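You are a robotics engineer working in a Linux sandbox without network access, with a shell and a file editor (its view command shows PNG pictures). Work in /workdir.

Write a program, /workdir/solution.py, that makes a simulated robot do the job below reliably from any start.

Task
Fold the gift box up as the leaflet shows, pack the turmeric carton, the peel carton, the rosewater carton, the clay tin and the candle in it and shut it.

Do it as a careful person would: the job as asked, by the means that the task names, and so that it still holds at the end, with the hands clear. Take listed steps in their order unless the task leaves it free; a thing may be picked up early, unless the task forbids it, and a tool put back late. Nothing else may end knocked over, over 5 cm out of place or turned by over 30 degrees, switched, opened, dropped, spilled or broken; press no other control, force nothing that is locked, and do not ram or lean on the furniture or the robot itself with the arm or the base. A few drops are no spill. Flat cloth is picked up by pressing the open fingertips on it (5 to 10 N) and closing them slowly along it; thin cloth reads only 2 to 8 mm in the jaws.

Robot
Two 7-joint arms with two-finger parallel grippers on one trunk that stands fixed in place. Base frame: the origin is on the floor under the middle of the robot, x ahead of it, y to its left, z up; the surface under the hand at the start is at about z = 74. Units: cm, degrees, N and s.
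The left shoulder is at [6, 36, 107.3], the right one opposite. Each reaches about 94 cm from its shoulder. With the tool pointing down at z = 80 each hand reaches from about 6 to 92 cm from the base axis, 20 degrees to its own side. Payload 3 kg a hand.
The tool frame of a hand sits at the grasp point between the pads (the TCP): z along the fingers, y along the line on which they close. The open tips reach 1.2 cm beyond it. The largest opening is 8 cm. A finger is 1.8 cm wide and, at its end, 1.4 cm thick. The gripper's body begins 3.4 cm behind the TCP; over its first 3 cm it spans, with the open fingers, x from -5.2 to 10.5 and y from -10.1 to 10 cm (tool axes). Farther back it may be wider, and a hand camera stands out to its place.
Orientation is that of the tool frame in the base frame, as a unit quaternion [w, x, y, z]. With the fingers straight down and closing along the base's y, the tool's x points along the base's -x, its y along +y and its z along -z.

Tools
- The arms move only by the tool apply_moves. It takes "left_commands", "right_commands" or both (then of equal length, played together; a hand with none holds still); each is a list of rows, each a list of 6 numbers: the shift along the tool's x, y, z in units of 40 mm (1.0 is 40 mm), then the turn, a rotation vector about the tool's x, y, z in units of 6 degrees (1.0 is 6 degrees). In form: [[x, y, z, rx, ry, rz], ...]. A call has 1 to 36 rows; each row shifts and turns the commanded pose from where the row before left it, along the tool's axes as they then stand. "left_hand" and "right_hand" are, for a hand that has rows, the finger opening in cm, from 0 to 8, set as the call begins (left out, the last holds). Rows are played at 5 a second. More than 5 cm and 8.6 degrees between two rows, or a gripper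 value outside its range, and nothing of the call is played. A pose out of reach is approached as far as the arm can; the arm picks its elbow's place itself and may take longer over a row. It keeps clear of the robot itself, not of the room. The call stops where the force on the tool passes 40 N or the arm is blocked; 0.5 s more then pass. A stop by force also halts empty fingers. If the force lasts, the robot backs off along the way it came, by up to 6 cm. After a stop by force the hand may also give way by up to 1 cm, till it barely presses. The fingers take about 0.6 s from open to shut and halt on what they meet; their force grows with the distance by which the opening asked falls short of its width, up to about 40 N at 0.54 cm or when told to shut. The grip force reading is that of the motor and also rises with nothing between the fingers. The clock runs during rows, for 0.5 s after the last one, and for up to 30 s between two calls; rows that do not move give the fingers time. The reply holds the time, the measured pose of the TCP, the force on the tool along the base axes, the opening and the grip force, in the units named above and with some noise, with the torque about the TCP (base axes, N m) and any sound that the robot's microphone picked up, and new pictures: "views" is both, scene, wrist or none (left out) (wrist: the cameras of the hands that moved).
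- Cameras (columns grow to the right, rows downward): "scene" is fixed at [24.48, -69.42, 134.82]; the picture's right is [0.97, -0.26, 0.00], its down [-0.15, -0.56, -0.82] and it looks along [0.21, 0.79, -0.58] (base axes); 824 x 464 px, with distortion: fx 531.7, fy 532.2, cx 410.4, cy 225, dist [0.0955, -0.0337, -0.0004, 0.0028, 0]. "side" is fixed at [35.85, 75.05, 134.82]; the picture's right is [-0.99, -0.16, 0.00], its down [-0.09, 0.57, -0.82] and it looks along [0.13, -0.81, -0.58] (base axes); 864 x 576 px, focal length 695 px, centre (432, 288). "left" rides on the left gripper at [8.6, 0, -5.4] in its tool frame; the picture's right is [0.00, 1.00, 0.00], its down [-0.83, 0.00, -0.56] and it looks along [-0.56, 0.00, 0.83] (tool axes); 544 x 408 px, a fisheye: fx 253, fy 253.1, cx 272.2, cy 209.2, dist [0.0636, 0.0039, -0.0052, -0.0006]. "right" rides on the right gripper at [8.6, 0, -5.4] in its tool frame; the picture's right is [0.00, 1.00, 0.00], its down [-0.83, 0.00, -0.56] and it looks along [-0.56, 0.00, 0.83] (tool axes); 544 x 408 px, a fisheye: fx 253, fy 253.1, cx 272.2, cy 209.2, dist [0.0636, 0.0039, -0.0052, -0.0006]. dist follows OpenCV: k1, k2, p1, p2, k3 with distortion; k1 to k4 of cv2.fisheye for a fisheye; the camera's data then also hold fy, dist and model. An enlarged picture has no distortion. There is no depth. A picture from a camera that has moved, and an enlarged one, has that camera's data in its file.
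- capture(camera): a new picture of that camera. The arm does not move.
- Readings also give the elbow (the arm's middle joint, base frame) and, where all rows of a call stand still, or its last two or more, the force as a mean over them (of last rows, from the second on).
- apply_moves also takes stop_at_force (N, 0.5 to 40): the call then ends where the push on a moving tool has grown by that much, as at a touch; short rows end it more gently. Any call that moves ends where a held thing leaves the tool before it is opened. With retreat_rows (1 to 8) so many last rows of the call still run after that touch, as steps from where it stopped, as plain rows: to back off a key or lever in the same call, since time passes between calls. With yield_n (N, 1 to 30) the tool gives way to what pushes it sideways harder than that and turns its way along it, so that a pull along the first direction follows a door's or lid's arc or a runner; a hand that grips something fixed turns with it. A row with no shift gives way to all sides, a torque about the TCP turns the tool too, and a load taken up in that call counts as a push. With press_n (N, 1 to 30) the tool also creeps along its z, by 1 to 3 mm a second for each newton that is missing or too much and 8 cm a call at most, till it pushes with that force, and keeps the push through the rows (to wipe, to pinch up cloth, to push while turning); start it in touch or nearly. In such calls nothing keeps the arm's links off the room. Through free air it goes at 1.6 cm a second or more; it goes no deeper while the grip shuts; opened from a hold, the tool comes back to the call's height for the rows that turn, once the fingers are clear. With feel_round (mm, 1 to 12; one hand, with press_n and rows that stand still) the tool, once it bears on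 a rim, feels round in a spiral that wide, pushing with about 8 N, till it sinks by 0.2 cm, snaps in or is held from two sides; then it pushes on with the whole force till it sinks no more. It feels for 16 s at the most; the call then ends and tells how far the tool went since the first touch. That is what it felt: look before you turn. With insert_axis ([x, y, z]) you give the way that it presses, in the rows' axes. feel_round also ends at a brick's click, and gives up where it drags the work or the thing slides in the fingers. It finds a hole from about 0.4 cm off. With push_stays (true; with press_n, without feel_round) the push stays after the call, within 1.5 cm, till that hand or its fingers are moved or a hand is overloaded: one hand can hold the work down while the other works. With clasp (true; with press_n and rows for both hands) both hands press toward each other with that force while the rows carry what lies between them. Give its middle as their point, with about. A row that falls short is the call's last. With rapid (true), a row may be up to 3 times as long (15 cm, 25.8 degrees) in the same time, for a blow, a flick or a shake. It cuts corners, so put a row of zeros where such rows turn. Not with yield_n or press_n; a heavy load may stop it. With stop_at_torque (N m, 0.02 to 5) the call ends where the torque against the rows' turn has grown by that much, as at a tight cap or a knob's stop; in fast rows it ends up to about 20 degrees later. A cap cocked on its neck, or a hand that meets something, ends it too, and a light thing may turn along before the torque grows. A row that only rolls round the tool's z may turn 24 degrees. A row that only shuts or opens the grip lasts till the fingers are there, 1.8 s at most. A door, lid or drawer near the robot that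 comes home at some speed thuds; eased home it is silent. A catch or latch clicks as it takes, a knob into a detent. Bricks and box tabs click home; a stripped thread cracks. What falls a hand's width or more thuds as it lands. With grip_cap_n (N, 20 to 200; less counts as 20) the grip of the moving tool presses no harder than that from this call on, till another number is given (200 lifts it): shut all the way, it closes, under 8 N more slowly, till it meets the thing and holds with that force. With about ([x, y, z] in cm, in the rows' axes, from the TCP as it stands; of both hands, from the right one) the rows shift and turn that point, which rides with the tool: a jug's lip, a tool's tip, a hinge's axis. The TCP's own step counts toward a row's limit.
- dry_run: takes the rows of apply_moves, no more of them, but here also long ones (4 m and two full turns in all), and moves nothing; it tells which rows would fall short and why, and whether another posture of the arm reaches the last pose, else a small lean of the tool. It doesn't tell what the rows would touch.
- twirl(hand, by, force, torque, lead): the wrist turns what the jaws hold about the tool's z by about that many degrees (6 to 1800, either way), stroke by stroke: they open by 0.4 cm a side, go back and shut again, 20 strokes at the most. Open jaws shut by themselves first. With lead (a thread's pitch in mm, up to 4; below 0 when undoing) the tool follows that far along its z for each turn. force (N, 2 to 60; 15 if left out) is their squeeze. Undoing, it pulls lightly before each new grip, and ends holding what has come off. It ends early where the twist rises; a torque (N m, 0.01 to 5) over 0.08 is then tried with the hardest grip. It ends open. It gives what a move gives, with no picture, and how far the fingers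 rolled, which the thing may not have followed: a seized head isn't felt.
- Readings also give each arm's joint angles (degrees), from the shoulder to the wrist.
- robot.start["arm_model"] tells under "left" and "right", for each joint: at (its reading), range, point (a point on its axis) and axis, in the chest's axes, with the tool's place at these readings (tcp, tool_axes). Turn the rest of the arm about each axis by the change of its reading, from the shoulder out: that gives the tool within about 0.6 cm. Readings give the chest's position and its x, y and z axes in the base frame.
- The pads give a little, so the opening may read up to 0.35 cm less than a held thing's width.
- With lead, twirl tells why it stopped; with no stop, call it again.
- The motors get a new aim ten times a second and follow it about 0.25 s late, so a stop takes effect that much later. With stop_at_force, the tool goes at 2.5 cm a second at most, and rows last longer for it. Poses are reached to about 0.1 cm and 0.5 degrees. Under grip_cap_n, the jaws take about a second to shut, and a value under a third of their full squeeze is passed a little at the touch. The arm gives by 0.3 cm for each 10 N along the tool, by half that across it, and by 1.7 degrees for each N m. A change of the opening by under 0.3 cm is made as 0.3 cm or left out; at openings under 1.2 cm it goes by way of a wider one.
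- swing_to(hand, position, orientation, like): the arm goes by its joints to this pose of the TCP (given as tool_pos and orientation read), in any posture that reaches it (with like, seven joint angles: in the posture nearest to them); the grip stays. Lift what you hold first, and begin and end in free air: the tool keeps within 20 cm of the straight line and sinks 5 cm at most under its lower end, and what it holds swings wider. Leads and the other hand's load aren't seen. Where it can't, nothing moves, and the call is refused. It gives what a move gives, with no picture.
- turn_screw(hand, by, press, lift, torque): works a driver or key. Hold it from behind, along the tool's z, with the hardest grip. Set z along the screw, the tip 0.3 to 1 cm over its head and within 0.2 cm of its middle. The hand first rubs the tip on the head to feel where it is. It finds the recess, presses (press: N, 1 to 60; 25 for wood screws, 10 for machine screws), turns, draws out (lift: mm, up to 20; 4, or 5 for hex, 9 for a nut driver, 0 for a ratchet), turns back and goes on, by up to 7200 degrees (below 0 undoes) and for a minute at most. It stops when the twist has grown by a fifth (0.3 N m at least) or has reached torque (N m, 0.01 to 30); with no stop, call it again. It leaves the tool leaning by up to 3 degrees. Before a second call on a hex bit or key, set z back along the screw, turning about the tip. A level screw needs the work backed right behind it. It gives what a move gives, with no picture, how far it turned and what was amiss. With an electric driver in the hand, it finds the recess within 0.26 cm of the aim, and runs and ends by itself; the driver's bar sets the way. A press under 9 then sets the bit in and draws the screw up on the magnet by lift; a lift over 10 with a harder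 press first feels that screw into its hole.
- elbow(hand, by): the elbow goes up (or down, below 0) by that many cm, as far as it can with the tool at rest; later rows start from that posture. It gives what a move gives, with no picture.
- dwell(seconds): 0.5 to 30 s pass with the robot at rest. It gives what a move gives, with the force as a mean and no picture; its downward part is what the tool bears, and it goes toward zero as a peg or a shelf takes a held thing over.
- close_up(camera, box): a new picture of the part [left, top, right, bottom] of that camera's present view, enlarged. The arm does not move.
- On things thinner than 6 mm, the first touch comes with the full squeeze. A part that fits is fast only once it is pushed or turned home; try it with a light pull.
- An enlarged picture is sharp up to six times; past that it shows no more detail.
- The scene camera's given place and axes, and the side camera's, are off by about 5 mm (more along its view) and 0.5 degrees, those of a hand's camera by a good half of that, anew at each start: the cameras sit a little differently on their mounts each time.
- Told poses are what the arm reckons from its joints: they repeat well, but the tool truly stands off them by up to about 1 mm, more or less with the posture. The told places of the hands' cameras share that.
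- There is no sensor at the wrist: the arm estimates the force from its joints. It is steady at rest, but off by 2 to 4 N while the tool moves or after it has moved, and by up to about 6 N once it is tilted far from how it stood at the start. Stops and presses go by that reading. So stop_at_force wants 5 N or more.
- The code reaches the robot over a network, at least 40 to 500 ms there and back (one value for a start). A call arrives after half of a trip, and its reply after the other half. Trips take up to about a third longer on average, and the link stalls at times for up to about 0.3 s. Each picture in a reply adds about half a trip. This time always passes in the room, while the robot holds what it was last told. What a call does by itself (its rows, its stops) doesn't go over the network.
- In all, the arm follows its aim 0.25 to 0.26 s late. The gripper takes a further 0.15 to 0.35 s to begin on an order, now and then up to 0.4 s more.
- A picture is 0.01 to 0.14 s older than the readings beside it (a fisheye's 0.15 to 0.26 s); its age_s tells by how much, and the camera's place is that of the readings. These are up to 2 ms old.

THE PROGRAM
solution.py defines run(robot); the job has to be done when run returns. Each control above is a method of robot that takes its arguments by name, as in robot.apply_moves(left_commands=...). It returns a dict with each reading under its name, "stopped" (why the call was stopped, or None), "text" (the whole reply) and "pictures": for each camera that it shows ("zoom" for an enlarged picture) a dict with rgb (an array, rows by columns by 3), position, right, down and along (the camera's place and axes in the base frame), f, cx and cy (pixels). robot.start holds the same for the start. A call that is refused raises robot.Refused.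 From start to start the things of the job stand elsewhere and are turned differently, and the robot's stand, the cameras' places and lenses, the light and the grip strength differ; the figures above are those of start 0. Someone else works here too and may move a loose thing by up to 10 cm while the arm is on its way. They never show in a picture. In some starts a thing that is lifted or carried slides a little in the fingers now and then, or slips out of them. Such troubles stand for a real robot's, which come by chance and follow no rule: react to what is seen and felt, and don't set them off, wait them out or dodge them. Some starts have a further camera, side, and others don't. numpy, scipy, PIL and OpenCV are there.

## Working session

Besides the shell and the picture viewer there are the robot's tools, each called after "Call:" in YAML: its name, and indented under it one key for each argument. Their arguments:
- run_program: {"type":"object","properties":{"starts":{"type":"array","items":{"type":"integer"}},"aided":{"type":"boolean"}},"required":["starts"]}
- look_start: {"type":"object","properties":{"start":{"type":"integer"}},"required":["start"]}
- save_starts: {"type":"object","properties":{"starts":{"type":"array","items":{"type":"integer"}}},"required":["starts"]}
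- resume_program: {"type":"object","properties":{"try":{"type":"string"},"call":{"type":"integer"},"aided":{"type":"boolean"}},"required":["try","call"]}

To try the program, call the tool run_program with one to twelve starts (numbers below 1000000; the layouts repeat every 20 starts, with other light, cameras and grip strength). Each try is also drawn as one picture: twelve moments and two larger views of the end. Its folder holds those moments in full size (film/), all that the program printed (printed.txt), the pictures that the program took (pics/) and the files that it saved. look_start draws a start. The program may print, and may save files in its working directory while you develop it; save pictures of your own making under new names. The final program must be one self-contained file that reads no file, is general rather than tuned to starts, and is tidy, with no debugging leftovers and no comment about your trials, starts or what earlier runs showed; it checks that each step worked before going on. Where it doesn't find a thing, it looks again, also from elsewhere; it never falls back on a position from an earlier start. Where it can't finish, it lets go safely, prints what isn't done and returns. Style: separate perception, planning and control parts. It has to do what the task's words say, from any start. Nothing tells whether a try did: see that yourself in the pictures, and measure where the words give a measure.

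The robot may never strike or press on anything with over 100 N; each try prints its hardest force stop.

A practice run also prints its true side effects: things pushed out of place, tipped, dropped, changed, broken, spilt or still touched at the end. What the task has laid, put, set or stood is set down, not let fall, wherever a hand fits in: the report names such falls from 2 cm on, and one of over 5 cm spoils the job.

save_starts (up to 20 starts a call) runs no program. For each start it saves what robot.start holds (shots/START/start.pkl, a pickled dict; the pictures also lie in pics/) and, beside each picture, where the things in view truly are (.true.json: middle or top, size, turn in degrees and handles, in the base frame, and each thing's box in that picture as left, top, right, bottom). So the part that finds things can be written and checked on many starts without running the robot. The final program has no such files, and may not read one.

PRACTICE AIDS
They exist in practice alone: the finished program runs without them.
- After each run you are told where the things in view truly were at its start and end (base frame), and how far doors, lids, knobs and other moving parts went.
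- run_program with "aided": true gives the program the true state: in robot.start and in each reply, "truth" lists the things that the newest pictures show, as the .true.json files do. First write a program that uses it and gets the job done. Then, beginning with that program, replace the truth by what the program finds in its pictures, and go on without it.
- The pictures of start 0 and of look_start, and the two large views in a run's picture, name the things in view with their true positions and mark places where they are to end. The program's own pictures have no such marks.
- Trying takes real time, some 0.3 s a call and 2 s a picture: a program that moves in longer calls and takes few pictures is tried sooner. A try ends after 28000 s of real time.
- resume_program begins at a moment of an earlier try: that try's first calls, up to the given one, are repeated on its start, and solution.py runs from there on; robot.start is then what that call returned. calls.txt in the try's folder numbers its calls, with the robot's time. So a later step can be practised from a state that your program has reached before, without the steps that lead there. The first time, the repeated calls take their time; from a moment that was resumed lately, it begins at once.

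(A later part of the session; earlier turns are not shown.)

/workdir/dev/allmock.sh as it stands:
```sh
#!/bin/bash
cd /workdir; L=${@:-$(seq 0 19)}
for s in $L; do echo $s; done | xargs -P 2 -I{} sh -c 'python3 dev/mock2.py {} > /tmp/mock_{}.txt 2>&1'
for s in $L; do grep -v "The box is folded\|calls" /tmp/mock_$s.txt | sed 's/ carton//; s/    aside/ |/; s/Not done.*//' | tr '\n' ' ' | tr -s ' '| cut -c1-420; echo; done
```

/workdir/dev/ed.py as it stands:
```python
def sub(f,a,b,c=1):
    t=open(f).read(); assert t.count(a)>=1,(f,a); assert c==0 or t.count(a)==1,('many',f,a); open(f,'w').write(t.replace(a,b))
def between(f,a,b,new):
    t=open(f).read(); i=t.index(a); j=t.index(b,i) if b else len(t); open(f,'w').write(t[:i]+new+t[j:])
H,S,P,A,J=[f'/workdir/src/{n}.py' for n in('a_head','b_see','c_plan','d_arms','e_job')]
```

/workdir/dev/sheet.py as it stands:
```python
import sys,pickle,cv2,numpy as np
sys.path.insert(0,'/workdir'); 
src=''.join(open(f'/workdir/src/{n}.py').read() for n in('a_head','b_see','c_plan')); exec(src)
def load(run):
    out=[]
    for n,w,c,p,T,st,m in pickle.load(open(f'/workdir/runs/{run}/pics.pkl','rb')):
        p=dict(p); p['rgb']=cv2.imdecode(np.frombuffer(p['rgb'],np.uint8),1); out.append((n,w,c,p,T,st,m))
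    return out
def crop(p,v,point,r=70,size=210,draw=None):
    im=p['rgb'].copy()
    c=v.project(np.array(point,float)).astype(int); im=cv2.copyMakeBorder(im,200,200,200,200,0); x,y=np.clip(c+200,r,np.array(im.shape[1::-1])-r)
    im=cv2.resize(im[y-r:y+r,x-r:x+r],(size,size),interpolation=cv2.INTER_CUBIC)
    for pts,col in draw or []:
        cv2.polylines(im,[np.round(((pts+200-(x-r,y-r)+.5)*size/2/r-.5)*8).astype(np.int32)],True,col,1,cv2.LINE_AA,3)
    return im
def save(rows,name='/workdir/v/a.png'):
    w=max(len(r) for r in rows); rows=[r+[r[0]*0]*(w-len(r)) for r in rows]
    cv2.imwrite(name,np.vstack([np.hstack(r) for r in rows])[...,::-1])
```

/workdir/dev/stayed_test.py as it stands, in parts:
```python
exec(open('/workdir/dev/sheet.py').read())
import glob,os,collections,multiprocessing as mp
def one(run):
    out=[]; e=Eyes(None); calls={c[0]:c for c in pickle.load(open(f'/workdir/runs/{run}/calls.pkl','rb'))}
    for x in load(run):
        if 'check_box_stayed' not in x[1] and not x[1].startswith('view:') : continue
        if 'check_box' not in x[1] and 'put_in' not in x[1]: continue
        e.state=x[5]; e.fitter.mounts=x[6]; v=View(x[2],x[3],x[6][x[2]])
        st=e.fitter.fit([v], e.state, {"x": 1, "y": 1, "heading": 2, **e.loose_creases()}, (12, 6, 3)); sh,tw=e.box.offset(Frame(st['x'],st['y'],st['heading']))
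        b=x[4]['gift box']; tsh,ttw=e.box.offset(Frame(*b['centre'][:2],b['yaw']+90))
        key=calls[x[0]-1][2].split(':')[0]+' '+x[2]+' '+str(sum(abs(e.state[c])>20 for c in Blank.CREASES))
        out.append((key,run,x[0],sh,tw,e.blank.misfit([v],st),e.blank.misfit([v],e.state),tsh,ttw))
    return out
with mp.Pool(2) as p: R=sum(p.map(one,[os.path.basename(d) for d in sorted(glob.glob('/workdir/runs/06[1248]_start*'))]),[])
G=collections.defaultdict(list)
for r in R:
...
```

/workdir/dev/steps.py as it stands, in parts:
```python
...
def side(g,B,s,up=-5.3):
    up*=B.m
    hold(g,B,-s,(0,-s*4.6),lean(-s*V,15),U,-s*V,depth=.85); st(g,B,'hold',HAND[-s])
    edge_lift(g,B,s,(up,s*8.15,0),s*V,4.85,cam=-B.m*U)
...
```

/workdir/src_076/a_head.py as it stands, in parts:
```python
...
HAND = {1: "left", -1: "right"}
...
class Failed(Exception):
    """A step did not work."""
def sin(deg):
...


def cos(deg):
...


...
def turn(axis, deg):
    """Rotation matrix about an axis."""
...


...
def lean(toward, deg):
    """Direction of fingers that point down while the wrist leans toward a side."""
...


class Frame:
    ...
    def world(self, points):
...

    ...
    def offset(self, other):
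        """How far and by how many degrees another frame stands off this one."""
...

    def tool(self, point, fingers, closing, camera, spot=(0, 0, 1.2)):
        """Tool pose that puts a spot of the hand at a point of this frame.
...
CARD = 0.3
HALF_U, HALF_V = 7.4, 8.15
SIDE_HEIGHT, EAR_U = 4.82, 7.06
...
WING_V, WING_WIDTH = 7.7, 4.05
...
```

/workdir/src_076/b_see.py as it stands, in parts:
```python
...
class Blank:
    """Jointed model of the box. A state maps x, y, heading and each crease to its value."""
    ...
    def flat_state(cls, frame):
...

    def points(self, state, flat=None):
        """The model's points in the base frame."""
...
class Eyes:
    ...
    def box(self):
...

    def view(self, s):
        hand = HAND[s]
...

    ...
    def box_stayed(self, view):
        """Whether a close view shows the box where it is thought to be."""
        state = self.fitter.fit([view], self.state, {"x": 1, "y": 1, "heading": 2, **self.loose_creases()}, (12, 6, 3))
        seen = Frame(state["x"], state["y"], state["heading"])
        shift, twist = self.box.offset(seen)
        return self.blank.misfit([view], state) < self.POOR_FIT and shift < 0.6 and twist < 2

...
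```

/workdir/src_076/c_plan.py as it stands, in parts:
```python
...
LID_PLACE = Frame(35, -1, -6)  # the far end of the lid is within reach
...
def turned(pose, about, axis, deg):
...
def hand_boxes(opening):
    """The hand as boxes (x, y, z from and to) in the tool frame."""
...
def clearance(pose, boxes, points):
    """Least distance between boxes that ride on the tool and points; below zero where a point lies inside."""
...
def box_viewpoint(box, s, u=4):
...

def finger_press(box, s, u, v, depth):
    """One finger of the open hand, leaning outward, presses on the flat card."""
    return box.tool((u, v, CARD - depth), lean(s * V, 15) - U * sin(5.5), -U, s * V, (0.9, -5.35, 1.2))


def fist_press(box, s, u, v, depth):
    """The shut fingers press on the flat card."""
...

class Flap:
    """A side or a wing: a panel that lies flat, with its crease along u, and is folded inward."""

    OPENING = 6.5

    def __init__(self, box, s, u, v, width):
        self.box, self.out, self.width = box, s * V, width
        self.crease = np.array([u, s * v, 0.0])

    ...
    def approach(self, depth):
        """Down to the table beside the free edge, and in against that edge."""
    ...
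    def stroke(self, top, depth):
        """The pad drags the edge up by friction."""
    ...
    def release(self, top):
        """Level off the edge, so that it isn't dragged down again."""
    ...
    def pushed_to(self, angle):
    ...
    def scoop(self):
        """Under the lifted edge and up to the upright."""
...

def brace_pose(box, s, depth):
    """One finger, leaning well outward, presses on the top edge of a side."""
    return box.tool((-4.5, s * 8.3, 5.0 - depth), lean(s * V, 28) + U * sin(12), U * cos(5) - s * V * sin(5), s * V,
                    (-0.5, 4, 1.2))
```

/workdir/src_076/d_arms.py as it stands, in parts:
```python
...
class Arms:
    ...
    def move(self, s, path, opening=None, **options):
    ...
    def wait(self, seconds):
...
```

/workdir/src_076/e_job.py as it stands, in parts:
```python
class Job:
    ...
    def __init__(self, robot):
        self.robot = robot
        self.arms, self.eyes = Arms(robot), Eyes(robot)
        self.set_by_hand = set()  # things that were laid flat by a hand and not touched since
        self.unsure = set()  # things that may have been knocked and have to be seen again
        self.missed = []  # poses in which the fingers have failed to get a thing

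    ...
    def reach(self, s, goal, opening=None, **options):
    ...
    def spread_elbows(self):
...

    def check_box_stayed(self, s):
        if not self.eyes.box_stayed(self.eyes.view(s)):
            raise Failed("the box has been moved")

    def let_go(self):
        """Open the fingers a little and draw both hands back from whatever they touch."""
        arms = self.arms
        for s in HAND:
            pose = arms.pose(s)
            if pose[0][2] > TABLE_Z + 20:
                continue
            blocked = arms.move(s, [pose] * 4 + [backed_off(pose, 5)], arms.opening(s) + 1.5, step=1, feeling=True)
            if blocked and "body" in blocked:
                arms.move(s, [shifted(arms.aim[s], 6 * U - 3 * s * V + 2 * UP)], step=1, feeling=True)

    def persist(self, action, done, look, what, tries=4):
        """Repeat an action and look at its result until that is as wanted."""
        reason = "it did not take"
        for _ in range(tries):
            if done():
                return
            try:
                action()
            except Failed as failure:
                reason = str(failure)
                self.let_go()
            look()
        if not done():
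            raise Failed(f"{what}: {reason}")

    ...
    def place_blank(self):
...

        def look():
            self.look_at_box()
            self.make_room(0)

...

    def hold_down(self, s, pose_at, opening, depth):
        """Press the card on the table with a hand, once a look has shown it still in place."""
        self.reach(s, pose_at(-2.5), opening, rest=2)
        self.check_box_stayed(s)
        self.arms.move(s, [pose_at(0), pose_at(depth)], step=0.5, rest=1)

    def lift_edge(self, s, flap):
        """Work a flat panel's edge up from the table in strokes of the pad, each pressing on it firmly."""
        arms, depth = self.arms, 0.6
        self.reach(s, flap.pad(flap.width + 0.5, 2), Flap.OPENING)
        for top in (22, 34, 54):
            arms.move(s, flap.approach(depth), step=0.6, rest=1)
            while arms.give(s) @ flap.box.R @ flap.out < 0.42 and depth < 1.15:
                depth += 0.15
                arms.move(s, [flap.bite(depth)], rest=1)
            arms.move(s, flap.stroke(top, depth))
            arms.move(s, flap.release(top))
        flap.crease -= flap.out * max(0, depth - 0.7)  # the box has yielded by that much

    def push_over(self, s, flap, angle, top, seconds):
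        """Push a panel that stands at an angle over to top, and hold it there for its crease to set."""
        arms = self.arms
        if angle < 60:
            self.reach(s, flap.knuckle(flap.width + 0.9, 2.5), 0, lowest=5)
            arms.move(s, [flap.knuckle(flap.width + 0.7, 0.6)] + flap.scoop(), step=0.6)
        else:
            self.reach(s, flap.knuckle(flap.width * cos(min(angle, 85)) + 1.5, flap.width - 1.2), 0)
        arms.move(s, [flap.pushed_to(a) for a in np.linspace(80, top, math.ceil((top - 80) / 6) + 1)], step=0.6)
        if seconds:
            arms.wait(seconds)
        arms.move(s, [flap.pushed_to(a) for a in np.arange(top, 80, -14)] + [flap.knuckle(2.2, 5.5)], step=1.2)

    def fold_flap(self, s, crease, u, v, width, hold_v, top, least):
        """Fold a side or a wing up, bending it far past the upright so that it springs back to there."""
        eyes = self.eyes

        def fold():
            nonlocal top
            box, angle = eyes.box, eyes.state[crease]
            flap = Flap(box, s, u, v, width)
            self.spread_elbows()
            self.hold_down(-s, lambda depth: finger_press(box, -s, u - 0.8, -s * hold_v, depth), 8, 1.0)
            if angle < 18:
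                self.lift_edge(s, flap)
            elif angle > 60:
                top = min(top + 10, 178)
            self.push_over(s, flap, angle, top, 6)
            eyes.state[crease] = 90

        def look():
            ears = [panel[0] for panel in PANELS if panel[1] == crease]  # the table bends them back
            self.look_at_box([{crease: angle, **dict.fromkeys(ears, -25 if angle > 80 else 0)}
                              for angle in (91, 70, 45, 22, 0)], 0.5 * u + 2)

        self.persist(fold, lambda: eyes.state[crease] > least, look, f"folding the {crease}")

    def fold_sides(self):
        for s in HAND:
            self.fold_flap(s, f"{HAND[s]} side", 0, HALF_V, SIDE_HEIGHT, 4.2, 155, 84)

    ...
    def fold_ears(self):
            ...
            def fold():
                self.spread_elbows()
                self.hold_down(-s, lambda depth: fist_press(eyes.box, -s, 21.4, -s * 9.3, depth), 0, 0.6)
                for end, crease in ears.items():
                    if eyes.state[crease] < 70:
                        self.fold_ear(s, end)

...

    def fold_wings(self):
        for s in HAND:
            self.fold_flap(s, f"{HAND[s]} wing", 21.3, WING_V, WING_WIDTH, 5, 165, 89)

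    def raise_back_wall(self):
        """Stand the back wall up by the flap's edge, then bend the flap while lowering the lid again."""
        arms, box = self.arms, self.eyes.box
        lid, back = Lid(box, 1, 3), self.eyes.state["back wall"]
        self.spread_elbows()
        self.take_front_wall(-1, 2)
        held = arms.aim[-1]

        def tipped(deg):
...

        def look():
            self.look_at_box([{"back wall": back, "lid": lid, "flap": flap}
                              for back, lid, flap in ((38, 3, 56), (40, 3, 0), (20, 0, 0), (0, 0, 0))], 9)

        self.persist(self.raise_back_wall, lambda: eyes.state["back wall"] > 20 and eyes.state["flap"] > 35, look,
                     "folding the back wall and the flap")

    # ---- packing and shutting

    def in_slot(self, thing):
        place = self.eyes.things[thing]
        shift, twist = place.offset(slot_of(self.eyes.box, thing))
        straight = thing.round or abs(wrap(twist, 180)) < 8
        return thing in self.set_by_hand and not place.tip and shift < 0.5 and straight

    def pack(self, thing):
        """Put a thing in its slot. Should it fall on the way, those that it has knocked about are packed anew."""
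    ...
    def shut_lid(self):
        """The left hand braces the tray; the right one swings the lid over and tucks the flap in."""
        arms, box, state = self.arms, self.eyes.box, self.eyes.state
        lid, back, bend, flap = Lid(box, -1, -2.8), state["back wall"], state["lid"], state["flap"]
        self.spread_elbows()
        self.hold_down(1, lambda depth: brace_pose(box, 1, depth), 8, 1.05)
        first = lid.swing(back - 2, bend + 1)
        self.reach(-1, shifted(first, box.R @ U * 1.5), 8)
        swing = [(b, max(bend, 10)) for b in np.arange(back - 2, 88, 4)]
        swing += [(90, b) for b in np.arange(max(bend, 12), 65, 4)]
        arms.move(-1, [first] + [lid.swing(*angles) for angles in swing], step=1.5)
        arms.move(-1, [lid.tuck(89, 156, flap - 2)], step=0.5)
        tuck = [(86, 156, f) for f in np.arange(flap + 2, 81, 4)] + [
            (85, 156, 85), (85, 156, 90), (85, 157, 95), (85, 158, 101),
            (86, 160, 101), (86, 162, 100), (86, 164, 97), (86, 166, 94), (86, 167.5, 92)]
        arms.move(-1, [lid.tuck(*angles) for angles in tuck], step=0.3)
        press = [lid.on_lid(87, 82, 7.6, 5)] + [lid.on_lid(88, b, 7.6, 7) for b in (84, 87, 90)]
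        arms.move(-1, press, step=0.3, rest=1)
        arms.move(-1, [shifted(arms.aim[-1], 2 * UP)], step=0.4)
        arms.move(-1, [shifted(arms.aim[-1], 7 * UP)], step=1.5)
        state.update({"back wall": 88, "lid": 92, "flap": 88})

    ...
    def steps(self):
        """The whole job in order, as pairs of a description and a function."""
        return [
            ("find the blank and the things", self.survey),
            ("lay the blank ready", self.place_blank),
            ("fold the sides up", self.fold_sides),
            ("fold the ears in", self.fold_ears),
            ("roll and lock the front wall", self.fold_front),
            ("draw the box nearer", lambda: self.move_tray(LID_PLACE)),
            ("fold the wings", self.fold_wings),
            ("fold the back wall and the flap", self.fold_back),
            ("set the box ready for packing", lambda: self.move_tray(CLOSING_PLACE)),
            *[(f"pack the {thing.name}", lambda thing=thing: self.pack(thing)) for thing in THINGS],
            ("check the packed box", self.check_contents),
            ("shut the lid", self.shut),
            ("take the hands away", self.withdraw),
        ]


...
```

```bash
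cd /workdir && sed -i "s/key=calls\[x\[0\]-1\]\[2\]/key=calls.get(x[0]-1,'???')[2]/" dev/stayed_test.py; time python3 dev/stayed_test.py
```

```text
moved ('take_front_wall right 11', '062_start6', 267) [1.081 0.06  0.269 0.172 1.09  0.602]
_probe left 0 8 [0.127 0.195 0.002 0.005] [0.283 0.39  0.007 0.011 0.133 0.424]
_probe right 0 3 [0.076 0.055 0.002 0.004] [0.141 0.067 0.002 0.007 0.17  0.549]
_probe left 1 3 [0.158 0.059 0.001 0.006] [0.237 0.091 0.001 0.01  0.129 0.322]
_probe right 2 3 [0.121 0.101 0.    0.001] [0.167 0.136 0.    0.002 0.089 0.546]
_probe left 4 3 [0.087 0.161 0.    0.   ] [0.1   0.358 0.    0.001 0.164 0.315]
_probe left 6 3 [0.141 0.193 0.    0.001] [0.193 0.509 0.    0.003 0.096 0.593]
_probe left 7 3 [0.127 0.141 0.    0.001] [0.211 0.238 0.    0.002 0.114 0.393]
_probe right 9 8 [0.11  0.227 0.    0.002] [0.178 0.393 0.001 0.007 0.131 0.503]
_probe left 10 4 [0.17  0.202 0.001 0.003] [0.296 0.343 0.002 0.004 0.152 0.244]
? right 11 3 [0.148 0.123 0.001 0.003] [0.194 0.219 0.001 0.009 0.113 0.331]
? right 13 3 [0.078 0.137 0.    0.   ] [0.122 0.178 0.    0.001 0.099 0.527]
_probe right 13 9 [0.114 0.076 0.025 0.025] [0.153 0.184 0.04  0.04  0.113 0.416]
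_probe left 13 7 [0.093 0.101 0.    0.   ] [0.173 0.238 0.    0.    0.113 0.416]
? left 13 2 [0.182 0.107 0.    0.   ] [0.294 0.172 0.    0.    0.068 0.402]
? left 0 1 [0.167 0.027 0.    0.   ] [0.167 0.027 0.    0.    0.095 0.202]
place_blank left 0 29 [0.128 0.171 0.003 0.006] [0.312 0.499 0.01  0.024 0.153 0.718]
hold_down right 0 19 [0.13  0.071 0.001 0.004] [0.273 0.161 0.002 0.015 0.176 0.798]
hold_down left 1 8 [0.119 0.038 0.    0.006] [0.204 0.093 0.001 0.017 0.14  0.452]
hold_down right 2 5 [0.17  0.199 0.    0.001] [0.208 0.427 0.    0.002 0.117 0.545]
hold_down left 4 10 [0.107 0.114 0.    0.   ] [0.185 0.263 0.    0.003 0.2   0.668]
take_left_side left 6 18 [0.101 0.189 0.    0.001] [0.234 0.488 0.    0.018 0.164 0.789]
take_left_side left 7 18 [0.095 0.152 0.    0.001] [0.227 0.408 0.    0.016 0.179 0.932]
take_front_wall right 9 18 [0.118 0.119 0.    0.001] [0.298 0.228 0.001 0.01  0.216 0.777]
hold_down right 9 23 [0.126 0.318 0.001 0.002] [0.234 0.494 0.005 0.014 0.197 0.694]
hold_down left 10 25 [0.124 0.119 0.    0.002] [0.239 0.316 0.002 0.006 0.208 0.657]
take_front_wall right 11 19 [0.129 0.13  0.043 0.046] [0.267 0.291 0.279 0.27  0.185 0.709]
take_front_wall right 13 16 [0.125 0.137 0.    0.004] [0.23  0.266 0.    0.02  0.16  0.629]
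holding right 13 13 [0.12  0.083 0.012 0.012] [0.179 0.201 0.045 0.045 0.196 0.463]
put_in right 13 34 [0.128 0.102 0.015 0.015] [0.209 0.242 0.06  0.06  0.132 0.571]
put_in left 13 30 [0.102 0.16  0.    0.   ] [0.241 0.384 0.    0.    0.127 0.571]
hold_down left 13 15 [0.103 0.131 0.    0.   ] [0.246 0.316 0.    0.002 0.171 0.586]
hold_down left 3 9 [0.145 0.122 0.001 0.006] [0.358 0.498 0.001 0.017 0.172 0.492]
hold_down right 4 5 [0.089 0.242 0.001 0.   ] [0.185 0.479 0.002 0.001 0.188 0.643]
hold_down right 3 2 [0.094 0.177 0.    0.   ] [0.125 0.269 0.    0.001 0.087 0.586]
hold_down left 5 1 [0.134 0.146 0.    0.   ] [0.134 0.146 0.    0.    0.075 0.544]
hold_down right 6 5 [0.089 0.205 0.001 0.001] [0.137 0.343 0.004 0.002 0.172 0.339]
hold_down left 6 7 [0.137 0.124 0.    0.002] [0.234 0.391 0.003 0.009 0.172 0.568]
hold_down left 2 1 [0.204 0.152 0.001 0.001] [0.204 0.152 0.001 0.001 0.06  0.048]
hold_down right 5 1 [0.078 0.571 0.004 0.005] [0.078 0.571 0.004 0.005 0.04  0.349]
real	0m16.859s
user	0m29.278s
sys	0m0.539s
```

```bash
cd /workdir && cat > /tmp/e.py <<'EOF'
import sys; sys.path.insert(0,'/workdir/dev')
from ed import *
between(J,'    def check_box_stayed','    def let_go','''    def check_box_stayed(self, s):
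        """Fail if a close view shows the box elsewhere, unless a full look has just overruled such a view."""
        doubted, self.doubted = self.doubted, None
        if doubted and np.all(np.less(doubted.offset(self.eyes.box), (0.5, 2))):
            return
        if not self.eyes.box_stayed(self.eyes.view(s)):
            self.doubted = self.eyes.box
            raise Failed("the box has been moved")

''')
sub(J,'''        self.set_by_hand = set()  #''','''        self.doubted = None  # the box's frame, if the last close view has contradicted it
        self.set_by_hand = set()  #''')
sub(J,'what, tries=4)','what, tries=6)')
sub(S,'shift < 0.6 and twist < 2','shift < 0.7 and twist < 2')
EOF
python3 /tmp/e.py; sed -i "s/^G=collections/for r in R:\n    if r[5]>.05: print(r[:3],np.round(r[3:],3))\nG=collections/; s/^for k,v in G.items.*//" dev/stayed_test.py; python3 dev/stayed_test.py
```

```text
('take_front_wall right 11', '062_start6', 244) [0.102 0.022 0.271 0.26  0.103 0.709]
('take_front_wall right 11', '062_start6', 252) [0.091 0.184 0.269 0.263 0.121 0.659]
('take_front_wall right 11', '062_start6', 260) [0.122 0.291 0.279 0.27  0.081 0.614]
('take_front_wall right 11', '062_start6', 267) [1.081 0.06  0.269 0.172 1.09  0.602]
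('put_in right 13', '068_start37', 349) [0.139 0.216 0.06  0.06  0.104 0.191]
moved ('take_front_wall right 11', '062_start6', 267) [1.081 0.06  0.269 0.172 1.09  0.602]
```

```bash
cd /workdir && cp -r src src_077 && grep -n -A8 "def fold_flap" src/e_job.py && cat > /tmp/e.py <<'EOF'
import sys; sys.path.insert(0,'/workdir/dev')
from ed import *
between(P,'def finger_press','class Flap','''def finger_press(box, s, u, v, depth, end):
    """The open hand's near (end -1) or far (+1) finger, leaning outward, presses on the flat card."""
    return box.tool((u, v, CARD - depth), lean(s * V, 15) - end * U * sin(5.5), -end * U, s * V, (0.9, -5.35, 1.2))


def floor_hold(box, s):
    """Path of a finger that presses the box's floor down."""
    return [finger_press(box, s, -0.8, s * 4.2, depth, 1) for depth in (-2.5, 0, 1)]


def lid_hold(box, s, slope):
    """Path of a finger that takes the sloping lid down to the table, which rocks the tray up."""
    def pose(angle, depth):
        return turned(finger_press(box, s, 21, s * 5, depth, -1), box.world((HALF_U, 0, 0)), box.R @ V, -angle)

    return [pose(slope, -4)] + [pose(angle, 0) for angle in np.linspace(slope, 0, 9)] + [pose(0, 1)]


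def wing_hold(box, s):
    """Path of the shut fingers that press a flat wing down."""
    return [box.tool((21.4, s * 9.3, CARD - depth), lean(s * V, 10), U, s * V) for depth in (-2.5, 0, 0.6)]


''')
between(P,'def brace_pose',None,'''def side_hold(box, s):
    """Path of a finger that leans well outward and presses on the top edge of a side."""
    return [box.tool((-4.5, s * 8.3, 5.0 - depth), lean(s * V, 28) + U * sin(12), U * cos(5) - s * V * sin(5), s * V,
                     (-0.5, 4, 1.2)) for depth in (-2.5, 0, 1.05)]
''')
between(J,'    def hold_down','    def lift_edge','''    def hold_down(self, s, path, opening=8):
        """Press the box on the table with a hand, once a look has shown it still in place."""
        self.reach(s, path[0], opening, rest=2)
        self.check_box_stayed(s)
        self.arms.move(s, path[1:], step=0.5, rest=1)

''')
between(J,'    def fold_flap','        def look():','''    def fold_flap(self, s, crease, u, v, width, hold, top, least):
        """Fold a side or a wing past top, while the other hand holds the box, till it stays beyond least."""
        eyes = self.eyes

        def fold():
            nonlocal top
            angle, flap, path = eyes.state[crease], Flap(eyes.box, s, u, v, width), hold()
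            self.spread_elbows()
            self.hold_down(-s, path)
            if angle < 18:
                self.lift_edge(s, flap)
            elif angle > 60:
                top = min(top + 10, 178)
            self.push_over(s, flap, angle, top)
            eyes.state[crease] = 90
            self.reach(s, box_viewpoint(eyes.box, s, 0.5 * u + 2))
            self.arms.move(-s, path[::-1], step=1)

''')
sub(J,'def push_over(self, s, flap, angle, top, seconds):','def push_over(self, s, flap, angle, top):')
sub(J,'''        if seconds:
            arms.wait(seconds)
''','''        arms.wait(6)
''')
sub(J,'''            self.fold_flap(s, f"{HAND[s]} side", 0, HALF_V, SIDE_HEIGHT, 4.2, 155, 84)''','''            self.fold_flap(s, f"{HAND[s]} side", 0, HALF_V, SIDE_HEIGHT, lambda: floor_hold(self.eyes.box, -s), 155, 84)''')
sub(J,'''self.hold_down(-s, lambda depth: fist_press(eyes.box, -s, 21.4, -s * 9.3, depth), 0, 0.6)''','''self.hold_down(-s, wing_hold(eyes.box, -s), 0)''')
sub(J,'''self.hold_down(1, lambda depth: brace_pose(box, 1, depth), 8, 1.05)''','''self.hold_down(1, side_hold(box, 1))''')
between(J,'    def fold_wings','    def raise_back_wall','')
sub(J,'''    # ---- packing and shutting
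''','''    def fold_wings(self):
        eyes = self.eyes
        for s in HAND:
            def hold():
                return lid_hold(eyes.box, -s, eyes.state["back wall"] + 0.65 * eyes.state["lid"])

            self.fold_flap(s, f"{HAND[s]} wing", 21.3, WING_V, WING_WIDTH, hold, 165, 89)

    # ---- packing and shutting
''')
sub(J,'''            ("fold the wings", self.fold_wings),
            ("fold the back wall and the flap", self.fold_back),
''','''            ("fold the back wall and the flap", self.fold_back),
            ("fold the wings", self.fold_wings),
''')
EOF
python3 /tmp/e.py && ./build.sh && cat dev/mock2.py | head -80
```

```text
328:    def fold_flap(self, s, crease, u, v, width, hold_v, top, least):
329-        """Fold a side or a wing up, bending it far past the upright so that it springs back to there."""
330-        eyes = self.eyes
331-
332-        def fold():
333-            nonlocal top
334-            box, angle = eyes.box, eyes.state[crease]
335-            flap = Flap(box, s, u, v, width)
336-            self.spread_elbows()
"""kinematic stand-in for the clean program: python3 dev/mock2.py START..."""
import sys, pickle, json, glob, math, numpy as np
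sys.path.insert(0,'/workdir/dev')
import kin_in as K
from scipy.spatial.transform import Rotation as Rot
L={}; exec(open('/workdir/dev/lib.py').read(),L)
G={}; exec(''.join(open(f'/workdir/src/{n}.py').read() for n in('a_head','b_see','c_plan','d_arms','e_job')),G)
np.set_printoptions(precision=1,suppress=True,linewidth=200)
Frame=G['Frame']
def where():
    f=sys._getframe(); out=[]
    while f:
        if f.f_code.co_filename=='<string>' and f.f_code.co_name not in('move','move_both','reach','persist','run','<lambda>','travel','play'): out.append(f.f_code.co_name+(':%d'%f.f_lineno if not out else ''))
        f=f.f_back
    return '<'.join(out[:3])
class Mock:
    class Refused(Exception): pass
    def __init__(s,n):
        s.start=pickle.load(open(f'/workdir/shots/{n}/start.pkl','rb')); s.t=0; s.n=0; s.caps=0; s.num=n
        s.j={h:np.array(s.start[h+'_joint angles']) for h in('left','right')}; s.c={}
        for h in s.j:
            q=s.start[h+'_orientation']; s.c[h]=(np.array(s.start[h+'_tool_pos'],float),Rot.from_quat([q[1],q[2],q[3],q[0]]).as_matrix())
        s.op={'left':8,'right':8}; s.held=None; s.said=set()
        s.T={t['name']:t for f in glob.glob(f'/workdir/shots/{n}/pics/*.true.json') for t in json.load(open(f))['things']}
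    def say(s,kind,*a):
        w=where()
        if (kind,w) not in s.said: s.said.add((kind,w)); print('   ',kind,w,*a)
    def reply(s):
        r={'time_s':s.t,'stopped':None,'text':'','chest position':[0,0,107.3],'pictures':s.start['pictures']}
        for h in s.j:
            x,y,z,w=Rot.from_matrix(s.c[h][1]).as_quat()
            r.update({h+'_tool_pos':list(s.c[h][0]),h+'_orientation':[w,x,y,z],h+'_wrist_force':[0,0,0],h+'_opening':s.op[h],h+'_joint angles':list(s.j[h]),h+'_gripper_force':0})
        return r
    def apply_moves(s,**k):
        s.n+=1
        for h in s.j:
            if k.get(h+'_hand') is not None:
                s.op[h]=k[h+'_hand']
                if s.op[h]==0 and 'grip_cap_n' in k: s.op[h]=s.held or .92
        N=len(k.get('left_commands') or k.get('right_commands')); assert 1<=N<=36
        eyes=s.job.eyes
        for i in range(N):
            for h in s.j:
                if not k.get(h+'_commands'): continue
                row=np.array(k[h+'_commands'][i]); p,R=prev=s.c[h]
                if np.linalg.norm(row[:3])*4>5 or np.linalg.norm(row[3:])*6>8.6: s.say('LONGROW',row)
                s.c[h]=(p+R@row[:3]*4,R@Rot.from_rotvec(np.radians(row[3:]*6)).as_matrix())
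                s.j[h],e=K.ik(h,s.j[h],*s.c[h])
                if e>.3: s.say('UNREACH',h,round(e,1),s.j[h].round(),s.c[h][0])
                m=np.minimum(s.j[h]-K.LO,K.HI-s.j[h])
                sv=np.linalg.svd(K.jac(h,K.fk(h,s.j[h])))[1][5]
                if sv<.04: s.say('SING',h,round(sv,3),s.j[h].round())
                if s.j[h][3]>167 or s.j[h][3]+.25*(abs(s.j[h][4])-94)>159.5: s.say('TIGHT',h,s.j[h].round())
                if m.min()<3: s.say('LIMIT',h,s.j[h].round())
                z=L['lowest'](*s.c[h],s.op[h])-74
                if z<-1.5: s.say('THROUGH',h,z)
                if z<1 and L['lowest'](*prev,s.op[h])-74-z>.85: s.say('FAST',h,z)
                f=sys._getframe(); th=None
                while f and th is None: th=f.f_locals.get('thing') if f.f_code.co_name in('put_in','set_aside') else None; f=f.f_back
                for t,pl in eyes.things.items():
                    if t!=th:
                        c=G['clearance'](s.c[h],G['hand_boxes'](s.op[h]),G['thing_corners'](t,pl))
                        if c<(.3 if th else .8): s.say('THING',h,t.name,round(c,2))
                if len(eyes.stand):
                    c=G['clearance'](s.c[h],G['hand_boxes'](s.op[h]),eyes.stand)
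                    if c<1: s.say('STAND',h,round(c,2))
            if i%2==0 or i==N-1:
                c=K.clearance(s.j['left'],s.j['right'])
                if c[0]<3: s.say('LINK',c)
                g=L['hgap'](s.c['left'],s.op['left'],s.c['right'],s.op['right'])
                if g<.45: s.say('GAP',round(g,1),L['WHO'])
        s.t+=.7+.2*N
        return s.reply()
    def swing_to(s,hand,position,orientation,like):
        s.j[hand],e=K.ik(hand,like,*s.c[hand],it=30); s.n+=1; s.t+=2; return s.reply()
    def dwell(s,seconds): s.t+=seconds; s.n+=1; return s.reply()
    def capture(s,camera): s.caps+=1; return s.reply()
E=G['Eyes']
def find_blank(s,views):
    b=s.robot.T['gift box']; s.state=G['Blank'].flat_state(Frame(*b['centre'][:2],b['yaw']+90)); return True
```

```bash
cd /workdir && cat > /tmp/e.py <<'EOF'
import sys; sys.path.insert(0,'/workdir/dev')
from ed import *
sub(J,'''        for s in HAND:
            self.fold_flap(s, f"{HAND[s]} side", 0, HALF_V, SIDE_HEIGHT, lambda: floor_hold(self.eyes.box, -s), 155, 84)''','''        eyes = self.eyes
        for s in HAND:
            self.fold_flap(s, f"{HAND[s]} side", 0, HALF_V, SIDE_HEIGHT, lambda: floor_hold(eyes.box, -s), 155, 84)''')
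EOF
python3 /tmp/e.py; sed -n 80,140p dev/mock2.py | cut -c1-220; dev/allmock.sh 6 17
```

```text
    b=s.robot.T['gift box']; s.state=G['Blank'].flat_state(Frame(*b['centre'][:2],b['yaw']+90)); return True
def find_thing(s,views,thing):
    if thing not in s.things: t=s.robot.T[thing.name]; s.things[thing]=Frame(*t['centre'][:2],t['yaw'])
    return True
def map_table(s,views):
    for f in sorted(glob.glob(f'/workdir/runs/*_start{s.robot.num}/ckpt.pkl'))[::-1]:
        c=pickle.load(open(f,'rb')).get(1)
        if c and 'bare' in c and np.shape(c['bare'])==s.bare.shape: s.bare=np.array(c['bare']); s.stand=np.array(c['stand']).reshape(-1,3); return
    print('    (fake map)')
    x,y=s.GRID[...,0],s.GRID[...,1]
    top=max(28,max(p.y for p in s.things.values())+5)
    s.bare=(x>22.5)&(y<top)&(y>-50)&~((x>73.5)&(abs(y)<15))
    s.stand=np.array([(73.5+d,y,74+1.55*d) for d in range(12) for y in range(-15,16)],float)
E.find_blank=find_blank; E.find_thing=find_thing; E.map_table=map_table
E.view=lambda s,side:s.robot.capture(camera='left')
E.follow_things=lambda s,v:None
E.box_stayed=lambda s,v:True
E.confirm_thing=lambda s,v,t:True
E.follow_box=lambda s,views,shapes=({},):s.state.update(shapes[0])
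A=G['Arms']; old=A.grip
def grip(s,side,force=200):
    f=sys._getframe(1); s.robot.held={'pick':getattr(f.f_locals.get('grip'),'width',0),'holding':f.f_locals.get('width'),'take_front_wall':.92}.get(f.f_code.co_name,.3)
    r=old(s,side,force); s.robot.held=None; return r
A.grip=grip
J=G['Job']; oldi=J.__init__
def init(s,robot): oldi(s,robot); robot.job=s
J.__init__=init
olds=J.set_aside
def sa(s,thing):
    a=s.eyes.things[thing]; olds(s,thing); t=s.eyes.things[thing]
    print('    aside',thing.name,round(a.x),round(a.y),'->',round(t.x),round(t.y))
J.set_aside=sa
if __name__=='__main__':
    for n in sys.argv[1:]:
        print('start',n); m=Mock(int(n)); G['run'](m); print('    calls',m.n,'pictures',m.caps,'time',round(m.t))
start 6 | turmeric 29 17 -> 50 19 | peel 64 6 -> 64 19 GAP lift_edge:1575<fold<fold_flap 0.3 ['left', array([ -2.6, -10.1, -8. ]), 'box', np.int64(2)] GAP lift_edge:1578<fold<fold_flap 0.0 ['left', array([ -2.6, -10.1, -8. ]), 'box', np.int64(2)] GAP lift_edge:1579<fold<fold_flap 0.0 ['left', array([ -2.6, -10.1, -8. ]), 'box', np.int64(2)] 

start 17 | turmeric 26 17 -> 42 28 | clay tin 44 -16 -> 44 -22 GAP lift_edge:1575<fold<fold_flap 0.3 ['left', array([ -2.6, -10.1, -8. ]), 'box', np.int64(2)] GAP lift_edge:1578<fold<fold_flap 0.0 ['left', array([ -2.6, -10.1, -8. ]), 'box', np.int64(2)] GAP lift_edge:1579<fold<fold_flap 0.0 ['left', array([ -2.6, -10.1, -8. ]), 'box', np.int64(2)] TIGHT pick:1464<holding<set_aside left [ 20. -4. 3. 167. -40. 39. -24
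```

```bash
cd /workdir && grep -n -A14 "def hgap" dev/lib.py | cut -c1-200; grep -n -B1 -A6 "BOX.*=\|def hboxes\|def boxes" dev/lib.py | head -20 | cut -c1-260; cat > /tmp/t.py <<'EOF'
exec(open('/workdir/dev/sheet.py').read())
L={}; exec(open('/workdir/dev/lib.py').read(),L)
box=LID_PLACE; B=Blank(.3,.6)
st=Blank.flat_state(box); st.update({c:90 for c in B.CREASES}); st.update({'back wall':0,'lid':0,'flap':56,'left wing':0,'right wing':0})
pts=B.points(st); tray=np.vstack([pts[sl] for n,sl in B.spans.items() if n not in('back wall','lid','flap','left wing','right wing')])
tr=lambda a:(tray-box.world((HALF_U,0,0)))@turn(box.R@V,a).T+box.world((HALF_U,0,0))
flap=pts[B.spans['flap']]
for uw,uh,end in((21.3,20.5,1),(21.3,21,-1),(21.3,22,-1),(20.8,22,-1),(20.5,22,-1),(20.5,21.5,-1),(21.3,23,-1)):
    f=Flap(box,1,uw,WING_V,WING_WIDTH); h=finger_press(box,-1,uh,-5,0,end)
    W=[(p,6.5) for p in f.approach(1)+f.stroke(54,1)+f.release(54)]+[(p,0) for p in f.scoop()+[f.pushed_to(a) for a in range(80,179,7)]]
    print(uw,uh,'gap',round(min(L['hgap'](p,o,h,8) for p,o in W),2),'tray',[round(min(clearance(p,hand_boxes(o),tr(a)) for p,o in W),2) for a in(25,32,40)],'flap',round(min(clearance(p,hand_boxes(o),flap) for p,o in W),2),round(clearance(h,hand_boxes(8),flap),2))
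EOF
python3 /tmp/t.py
```

```text
31:def hgap(pl,ol,pr,orr):
32-    if np.linalg.norm(pl[0]-pr[0])>38: return 9
33-    best=9
34-    for (h,a,oa),(k,b,ob) in((('left',pl,ol),('right',pr,orr)),(('right',pr,orr),('left',pl,ol))):
35-        P=(a[0]+hpoints(h,oa)@a[1].T-b[0])@b[1]; Bx=hboxes(k,ob)
36-        d=np.maximum(np.maximum(Bx[None,:,::2]-P[:,None],P[:,None]-Bx[None,:,1::2]),0)
37-        d=np.sqrt((d*d).sum(-1))
38-        if d.min()<best: i,j=np.unravel_index(d.argmin(),d.shape); best=d.min(); WHO[:]=[h,hpoints(h,oa)[i].round(1),'box',j]
39-    return best
40-STRICT=True
41-class Rig:
42-    def __init__(s,robot):
43-        s.r=robot; s.last=robot.start; s.truth={}
44-        s.cmd={h:s.pose(h) for h in('left','right')}
45-        s.note(robot.start); s.n=0
15-    return (p+np.array(pts)@R.T)[:,2].min()
16:def hboxes(h,op):
17-    m=1 if h=='left' else -1
18-    return np.array([[-1.9,1.9,-10.1,10.1,-8,-3.4],[-2.6,2.6,-10.1,10.1,-11.5,-8],[-5.2,-1.9,-1.6,1.6,-8.2,-4.6],[7.6,11,-1.3,1.3,-8.4,-5],[2,8,-.5,.5,-9.8,-6.8],
19-      [-1,1,op/2,op/2+1.4,-.6,1.2],[-1,1,-op/2-1.4,-op/2,-.6,1.2],[-1.1,1.1,op/2,op/2+2.6,-3.4,-.6],[-1.1,1.1,-op/2-2.6,-op/2,-3.4,-.6],
20-      [-4.2,4.2,min(0,9.2*m),max(0,9.2*m),-15,-11],[-4,4,-4,4,-19,-10]])
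21-_HP={}; WHO=[]
22-def hpoints(h,op):
21.3 20.5 gap 0.41 tray [np.float64(1.97), np.float64(1.49), np.float64(1.11)] flap 1.53 2.35
21.3 21 gap 0.0 tray [np.float64(1.97), np.float64(1.49), np.float64(1.11)] flap 1.53 1.72
21.3 22 gap 0.41 tray [np.float64(1.97), np.float64(1.49), np.float64(1.11)] flap 1.53 1.76
20.8 22 gap 0.41 tray [np.float64(1.5), np.float64(1.01), np.float64(0.77)] flap 1.53 1.76
20.5 22 gap 0.41 tray [np.float64(1.21), np.float64(0.74), np.float64(0.58)] flap 1.53 1.76
20.5 21.5 gap 0.41 tray [np.float64(1.21), np.float64(0.74), np.float64(0.58)] flap 1.53 1.81
21.3 23 gap 0.42 tray [np.float64(1.97), np.float64(1.49), np.float64(1.11)] flap 1.53 1.52
```

```bash
cd /workdir && sed -i 's/finger_press(box, s, 21, s \* 5, depth, -1)/finger_press(box, s, 22, s * 5, depth, -1)/' src/c_plan.py && dev/allmock.sh 6 17 && ./dv.sh 068_start37 6 8
```

```text
start 6 | turmeric 29 17 -> 50 19 | peel 64 6 -> 64 19 

start 17 | turmeric 26 17 -> 42 28 | clay tin 44 -16 -> 44 -22 TIGHT pick:1464<holding<set_aside left [ 20. -4. 3. 167. -40. 39. -24.] | peel 32 30 -> 40 30 

resume 068_start37 call 199
```

Call:
resume_program:
  try: "068_start37"
  call: 199
  aided: true

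```text
start 37: the program ran to its end; ended at 638 s after 55 calls; force stops 0; side effects: none; picture: runs/077_start37/film.png
truly, at the start (base frame, cm): gift box middle [43.4, 4.7, 74.1], turned -124.0 degrees; turmeric carton middle [26.0, 17.1, 74.9], turned -137.0 degrees; gift box inside top [43.5, 4.6, 74.3], turned -124.0 degrees; peel carton middle [32.1, 30.0, 74.9], turned 98.0 degrees; rosewater carton middle [58.2, 23.2, 74.9], turned 151.0 degrees; clay tin middle [44.2, -16.4, 74.8], turned 165.0 degrees; candle middle [59.4, -25.9, 74.8], turned 177.0 degrees; gift box right lid wing middle [54.0, -14.1, 74.1], turned to 0.0 degrees (shut 90.0, open 0.0); gift box lid flap middle [66.4, -11.1, 74.1], turned to 0.0 degrees (shut 90.0, open 0.0); gift box lid middle [59.1, -6.1, 74.1], turned to 0.0 degrees (shut 90.0, open 0.0); gift box right back ear middle [45.5, -9.5, 74.1], turned to 0.0 degrees (shut 90.0, open 0.0); gift box back wall middle [51.5, -0.9, 74.1], turned to -0.0 degrees (shut 90.0, open 0.0); gift box left lid wing middle [64.8, 1.5, 74.1], turned to 0.0 degrees (shut 90.0, open 0.0); dish lid middle [52.5, 53.5, 75.4], turned -90.0 degrees; loofah pad middle [42.5, 50.5, 74.5], turned -90.0 degrees; box leaflet middle [86.9, 0.0, 87.3], turned -90.0 degrees
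truly, at the end (base frame, cm): gift box middle [36.3, -1.2, 78.2], turned -96.0 degrees; turmeric carton middle [42.0, 28.1, 74.9], turned -136.0 degrees; gift box inside top [36.5, -1.2, 78.2], turned -96.0 degrees; peel carton middle [32.1, 30.0, 74.9], turned 98.0 degrees; rosewater carton middle [58.2, 23.2, 74.9], turned 151.0 degrees; clay tin middle [44.1, -22.0, 74.8], turned 165.0 degrees; candle middle [59.4, -25.9, 74.8], turned 177.0 degrees; gift box left side middle [38.4, 6.8, 80.2], turned to 89.4 degrees (shut 90.0, open 0.0); gift box right side middle [36.8, -9.4, 80.2], turned to 89.2 degrees (shut 90.0, open 0.0); gift box wall top middle [33.0, -0.8, 86.1], turned to 87.8 degrees (shut 90.0, open 0.0); gift box left front ear middle [32.2, 4.5, 84.1], turned to 89.6 degrees (shut 90.0, open 0.0); gift box right front ear middle [31.2, -5.9, 84.1], turned to 89.6 degrees (shut 90.0, open 0.0); gift box right lid wing middle [53.5, -12.5, 74.2], turned to 0.3 degrees (shut 90.0, open 0.0); gift box right back ear middle [43.2, -7.4, 76.3], turned to 85.1 degrees (shut 90.0, open 0.0); gift box left lid wing middle [55.2, 4.5, 76.0], turned to 94.3 degrees (shut 90.0, open 0.0); gift box left back ear middle [44.3, 3.5, 76.2], turned to 84.6 degrees (shut 90.0, open 0.0)
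truly, parts that move: gift box right lid wing turns from 90 (shut) to 0 (open) degrees: 0 at the start, 0 to 0.3 on the way, 0.3 at the end; gift box lid flap turns from 90 (shut) to 0 (open) degrees: 0 at the start, 0 to 104.5 on the way, 56.5 at the end; gift box lid turns from 90 (shut) to 0 (open) degrees: 0 at the start, -0.5 to 10.9 on the way, -0 at the end; gift box right back ear turns from 90 (shut) to 0 (open) degrees: 0 at the start, -41.9 to 147.8 on the way, 85.1 at the end; gift box back wall turns from 90 (shut) to 0 (open) degrees: -0 at the start, -0.5 to 38.6 on the way, 33 at the end; gift box left lid wing turns from 90 (shut) to 0 (open) degrees: 0 at the start, 0 to 159.7 on the way, 94.3 at the end; gift box left front ear turns from 90 (shut) to 0 (open) degrees: -0 at the start, -44.7 to 148.1 on the way, 89.6 at the end; gift box left side turns from 90 (shut) to 0 (open) degrees: -0 at the start, -0 to 150.7 on the way, 89.4 at the end
  [248] let go: the box does not look as it should
  [251] let go: the box does not look as it should
  [254] let go: the box does not look as it should
  [254] let go: the box was not found again
Stopped: the box was not found again. Not done: fold the wings; set the box ready for packing
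calls 254 time None
```

```bash
cd /workdir && R=$(ls -d runs/077*); echo $R; awk '/^== 7/{f=1} f' $R/log.txt | cut -c1-210 | head -75; grep SEE $R/log.txt | head -1
```

```text
runs/077_start37
== 7 fold the wings (after call 222)
[223 546s] hold_down:1566<fold_flap R t(19.65 -4.39 16.42) e(-0.07 -0.03 -0.02) F(-1 -0 2) o7.96 |
   STAYED True 0.0s misfit 0.0140
[225 554s] hold_down:1568<fold_flap R t(26.19 -4.45 2.69) e(0.04 -0.11 -0.02) F(-1 1 1) o7.96 | box(36.0 -1.0 77.6)y-6t28 bw=33
[226 556s] hold_down:1568<fold_flap R t(25.97 -4.39 0.80) e(-0.01 -0.12 0.78) F(-2 -4 20) o7.96 | box(36.3 -1.1 78.2)y-6t33
[227 561s] lift_edge:1573<fold_flap L t(19.93 8.92 2.21) e(-0.01 -0.06 0.05) F(-1 -1 1) o6.49 |
[228 565s] lift_edge:1575<fold_flap L t(19.94 8.32 0.17) e(0.00 0.43 0.06) F(-1 11 5) o6.66 |
[229 568s] lift_edge:1579<fold_flap L t(19.94 8.17 1.32) e(-0.00 0.53 -0.27) F(-1 10 -3) o6.7 | lw=17
[230 570s] lift_edge:1580<fold_flap L t(19.92 9.09 1.55) e(-0.01 0.01 -0.04) F(-1 -1 1) o6.49 | lw=2
[231 574s] lift_edge:1575<fold_flap L t(19.92 8.31 0.16) e(-0.02 0.42 0.05) F(-1 11 4) o6.66 |
[232 575s] lift_edge:1578<fold_flap L t(19.93 8.29 0.15) e(-0.01 0.54 0.04) F(-3 13 6) o6.73 |
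[233 579s] lift_edge:1579<fold_flap L t(19.95 7.74 2.22) e(0.01 0.51 -0.17) F(-0 10 -1) o6.7 | lw=31
[234 581s] lift_edge:1580<fold_flap L t(19.88 9.12 2.21) e(-0.05 -0.06 -0.08) F(0 -1 -0) o6.49 | lw=10
[235 585s] lift_edge:1575<fold_flap L t(19.96 8.30 0.14) e(0.03 0.45 0.03) F(-2 11 6) o6.66 |
[236 591s] lift_edge:1579<fold_flap L t(19.90 6.80 3.42) e(-0.04 0.16 -0.27) F(-0 3 -3) o6.56 | lw=55
[237 593s] lift_edge:1580<fold_flap L t(19.93 9.22 3.10) e(0.00 0.04 -0.14) F(0 -1 -1) o6.49 | lw=25
[238 598s] push_over:1587<fold_flap L t(19.89 13.60 2.20) e(-0.02 0.05 -0.15) F(-0 -0 0) o0.0 |
[239 599s] push_over:1587<fold_flap L t(19.95 13.60 2.34) e(0.04 0.04 -0.01) F(-1 0 -1) o0.0 |
[240 603s] push_over:1588<fold_flap L t(19.95 10.21 2.75) e(0.03 0.25 0.02) F(-2 6 2) o0.0 | lw=66
[241 607s] push_over:1591<fold_flap L t(19.98 5.97 1.14) e(0.05 0.12 0.10) F(-1 3 4) o0.0 | lw=159
[242 613s] push_over:1592<fold_flap L t(19.98 5.96 1.11) e(0.05 0.11 0.07) F(-1 3 4) o0.0 R t(25.97 -4.34 0.80) e(0.01 -0.17 0.78) F(-1 -4 19) o7.96 |
[243 616s] push_over:1593<fold_flap L t(19.88 10.82 5.31) e(-0.04 0.01 -0.04) F(-1 -0 0) o0.0 | lw=94
[244 619s] fold_flap:1618<fold_wings L t(9.61 15.60 21.82) e(-0.05 -0.12 -0.01) F(-0 -1 -0) o0.0 |
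[245 624s] fold_flap:1618<fold_wings R t(18.38 -4.32 16.41) e(-0.01 -0.12 -0.03) F(0 0 1) o7.96 |
[246 627s] look_at_box:1317<fold_flap L t(9.65 15.62 21.80) e(-0.01 -0.10 -0.03) F(-0 0 -0) o7.99 R t(12.99 -15.70 21.89) e(0.04 -0.08 0.06) F(-0 -0 2) o7.96 |
   FAILED in follow_box the box does not look as it should
   LETGO Failed('the box does not look as it should')
[249 633s] look_at_box:1317<fold_flap L t(6.43 21.88 30.81) e(-0.01 -0.12 0.01) F(1 -2 -0) o7.99 R t(10.72 -17.84 30.87) e(0.11 -0.05 0.07) F(-2 -0 2) o7.96 |
   FAILED in follow_box the box does not look as it should
   LETGO Failed('the box does not look as it should')
[252 638s] look_at_box:1317<fold_flap L t(13.82 18.70 30.80) e(0.01 -0.05 0.00) F(-1 0 1) o7.99 R t(17.22 -13.11 30.85) e(0.06 -0.03 0.05) F(-2 -1 2) o7.96 |
   FAILED in follow_box the box does not look as it should
   LETGO Failed('the box does not look as it should')
   LETGO Failed('the box was not found again')
   SEE 0.5s box(35.0 -1.0 -5.8) err(-0.02 -0.15)0.2 misfit 0.0060 fw=90/89 wt=85/88 iw=98/91 bw=39/39 f=58/57 ls=92/89 lfe=87/90 lbe=86/85 rs=91/89 rfe=86/90 rbe=88/86
```

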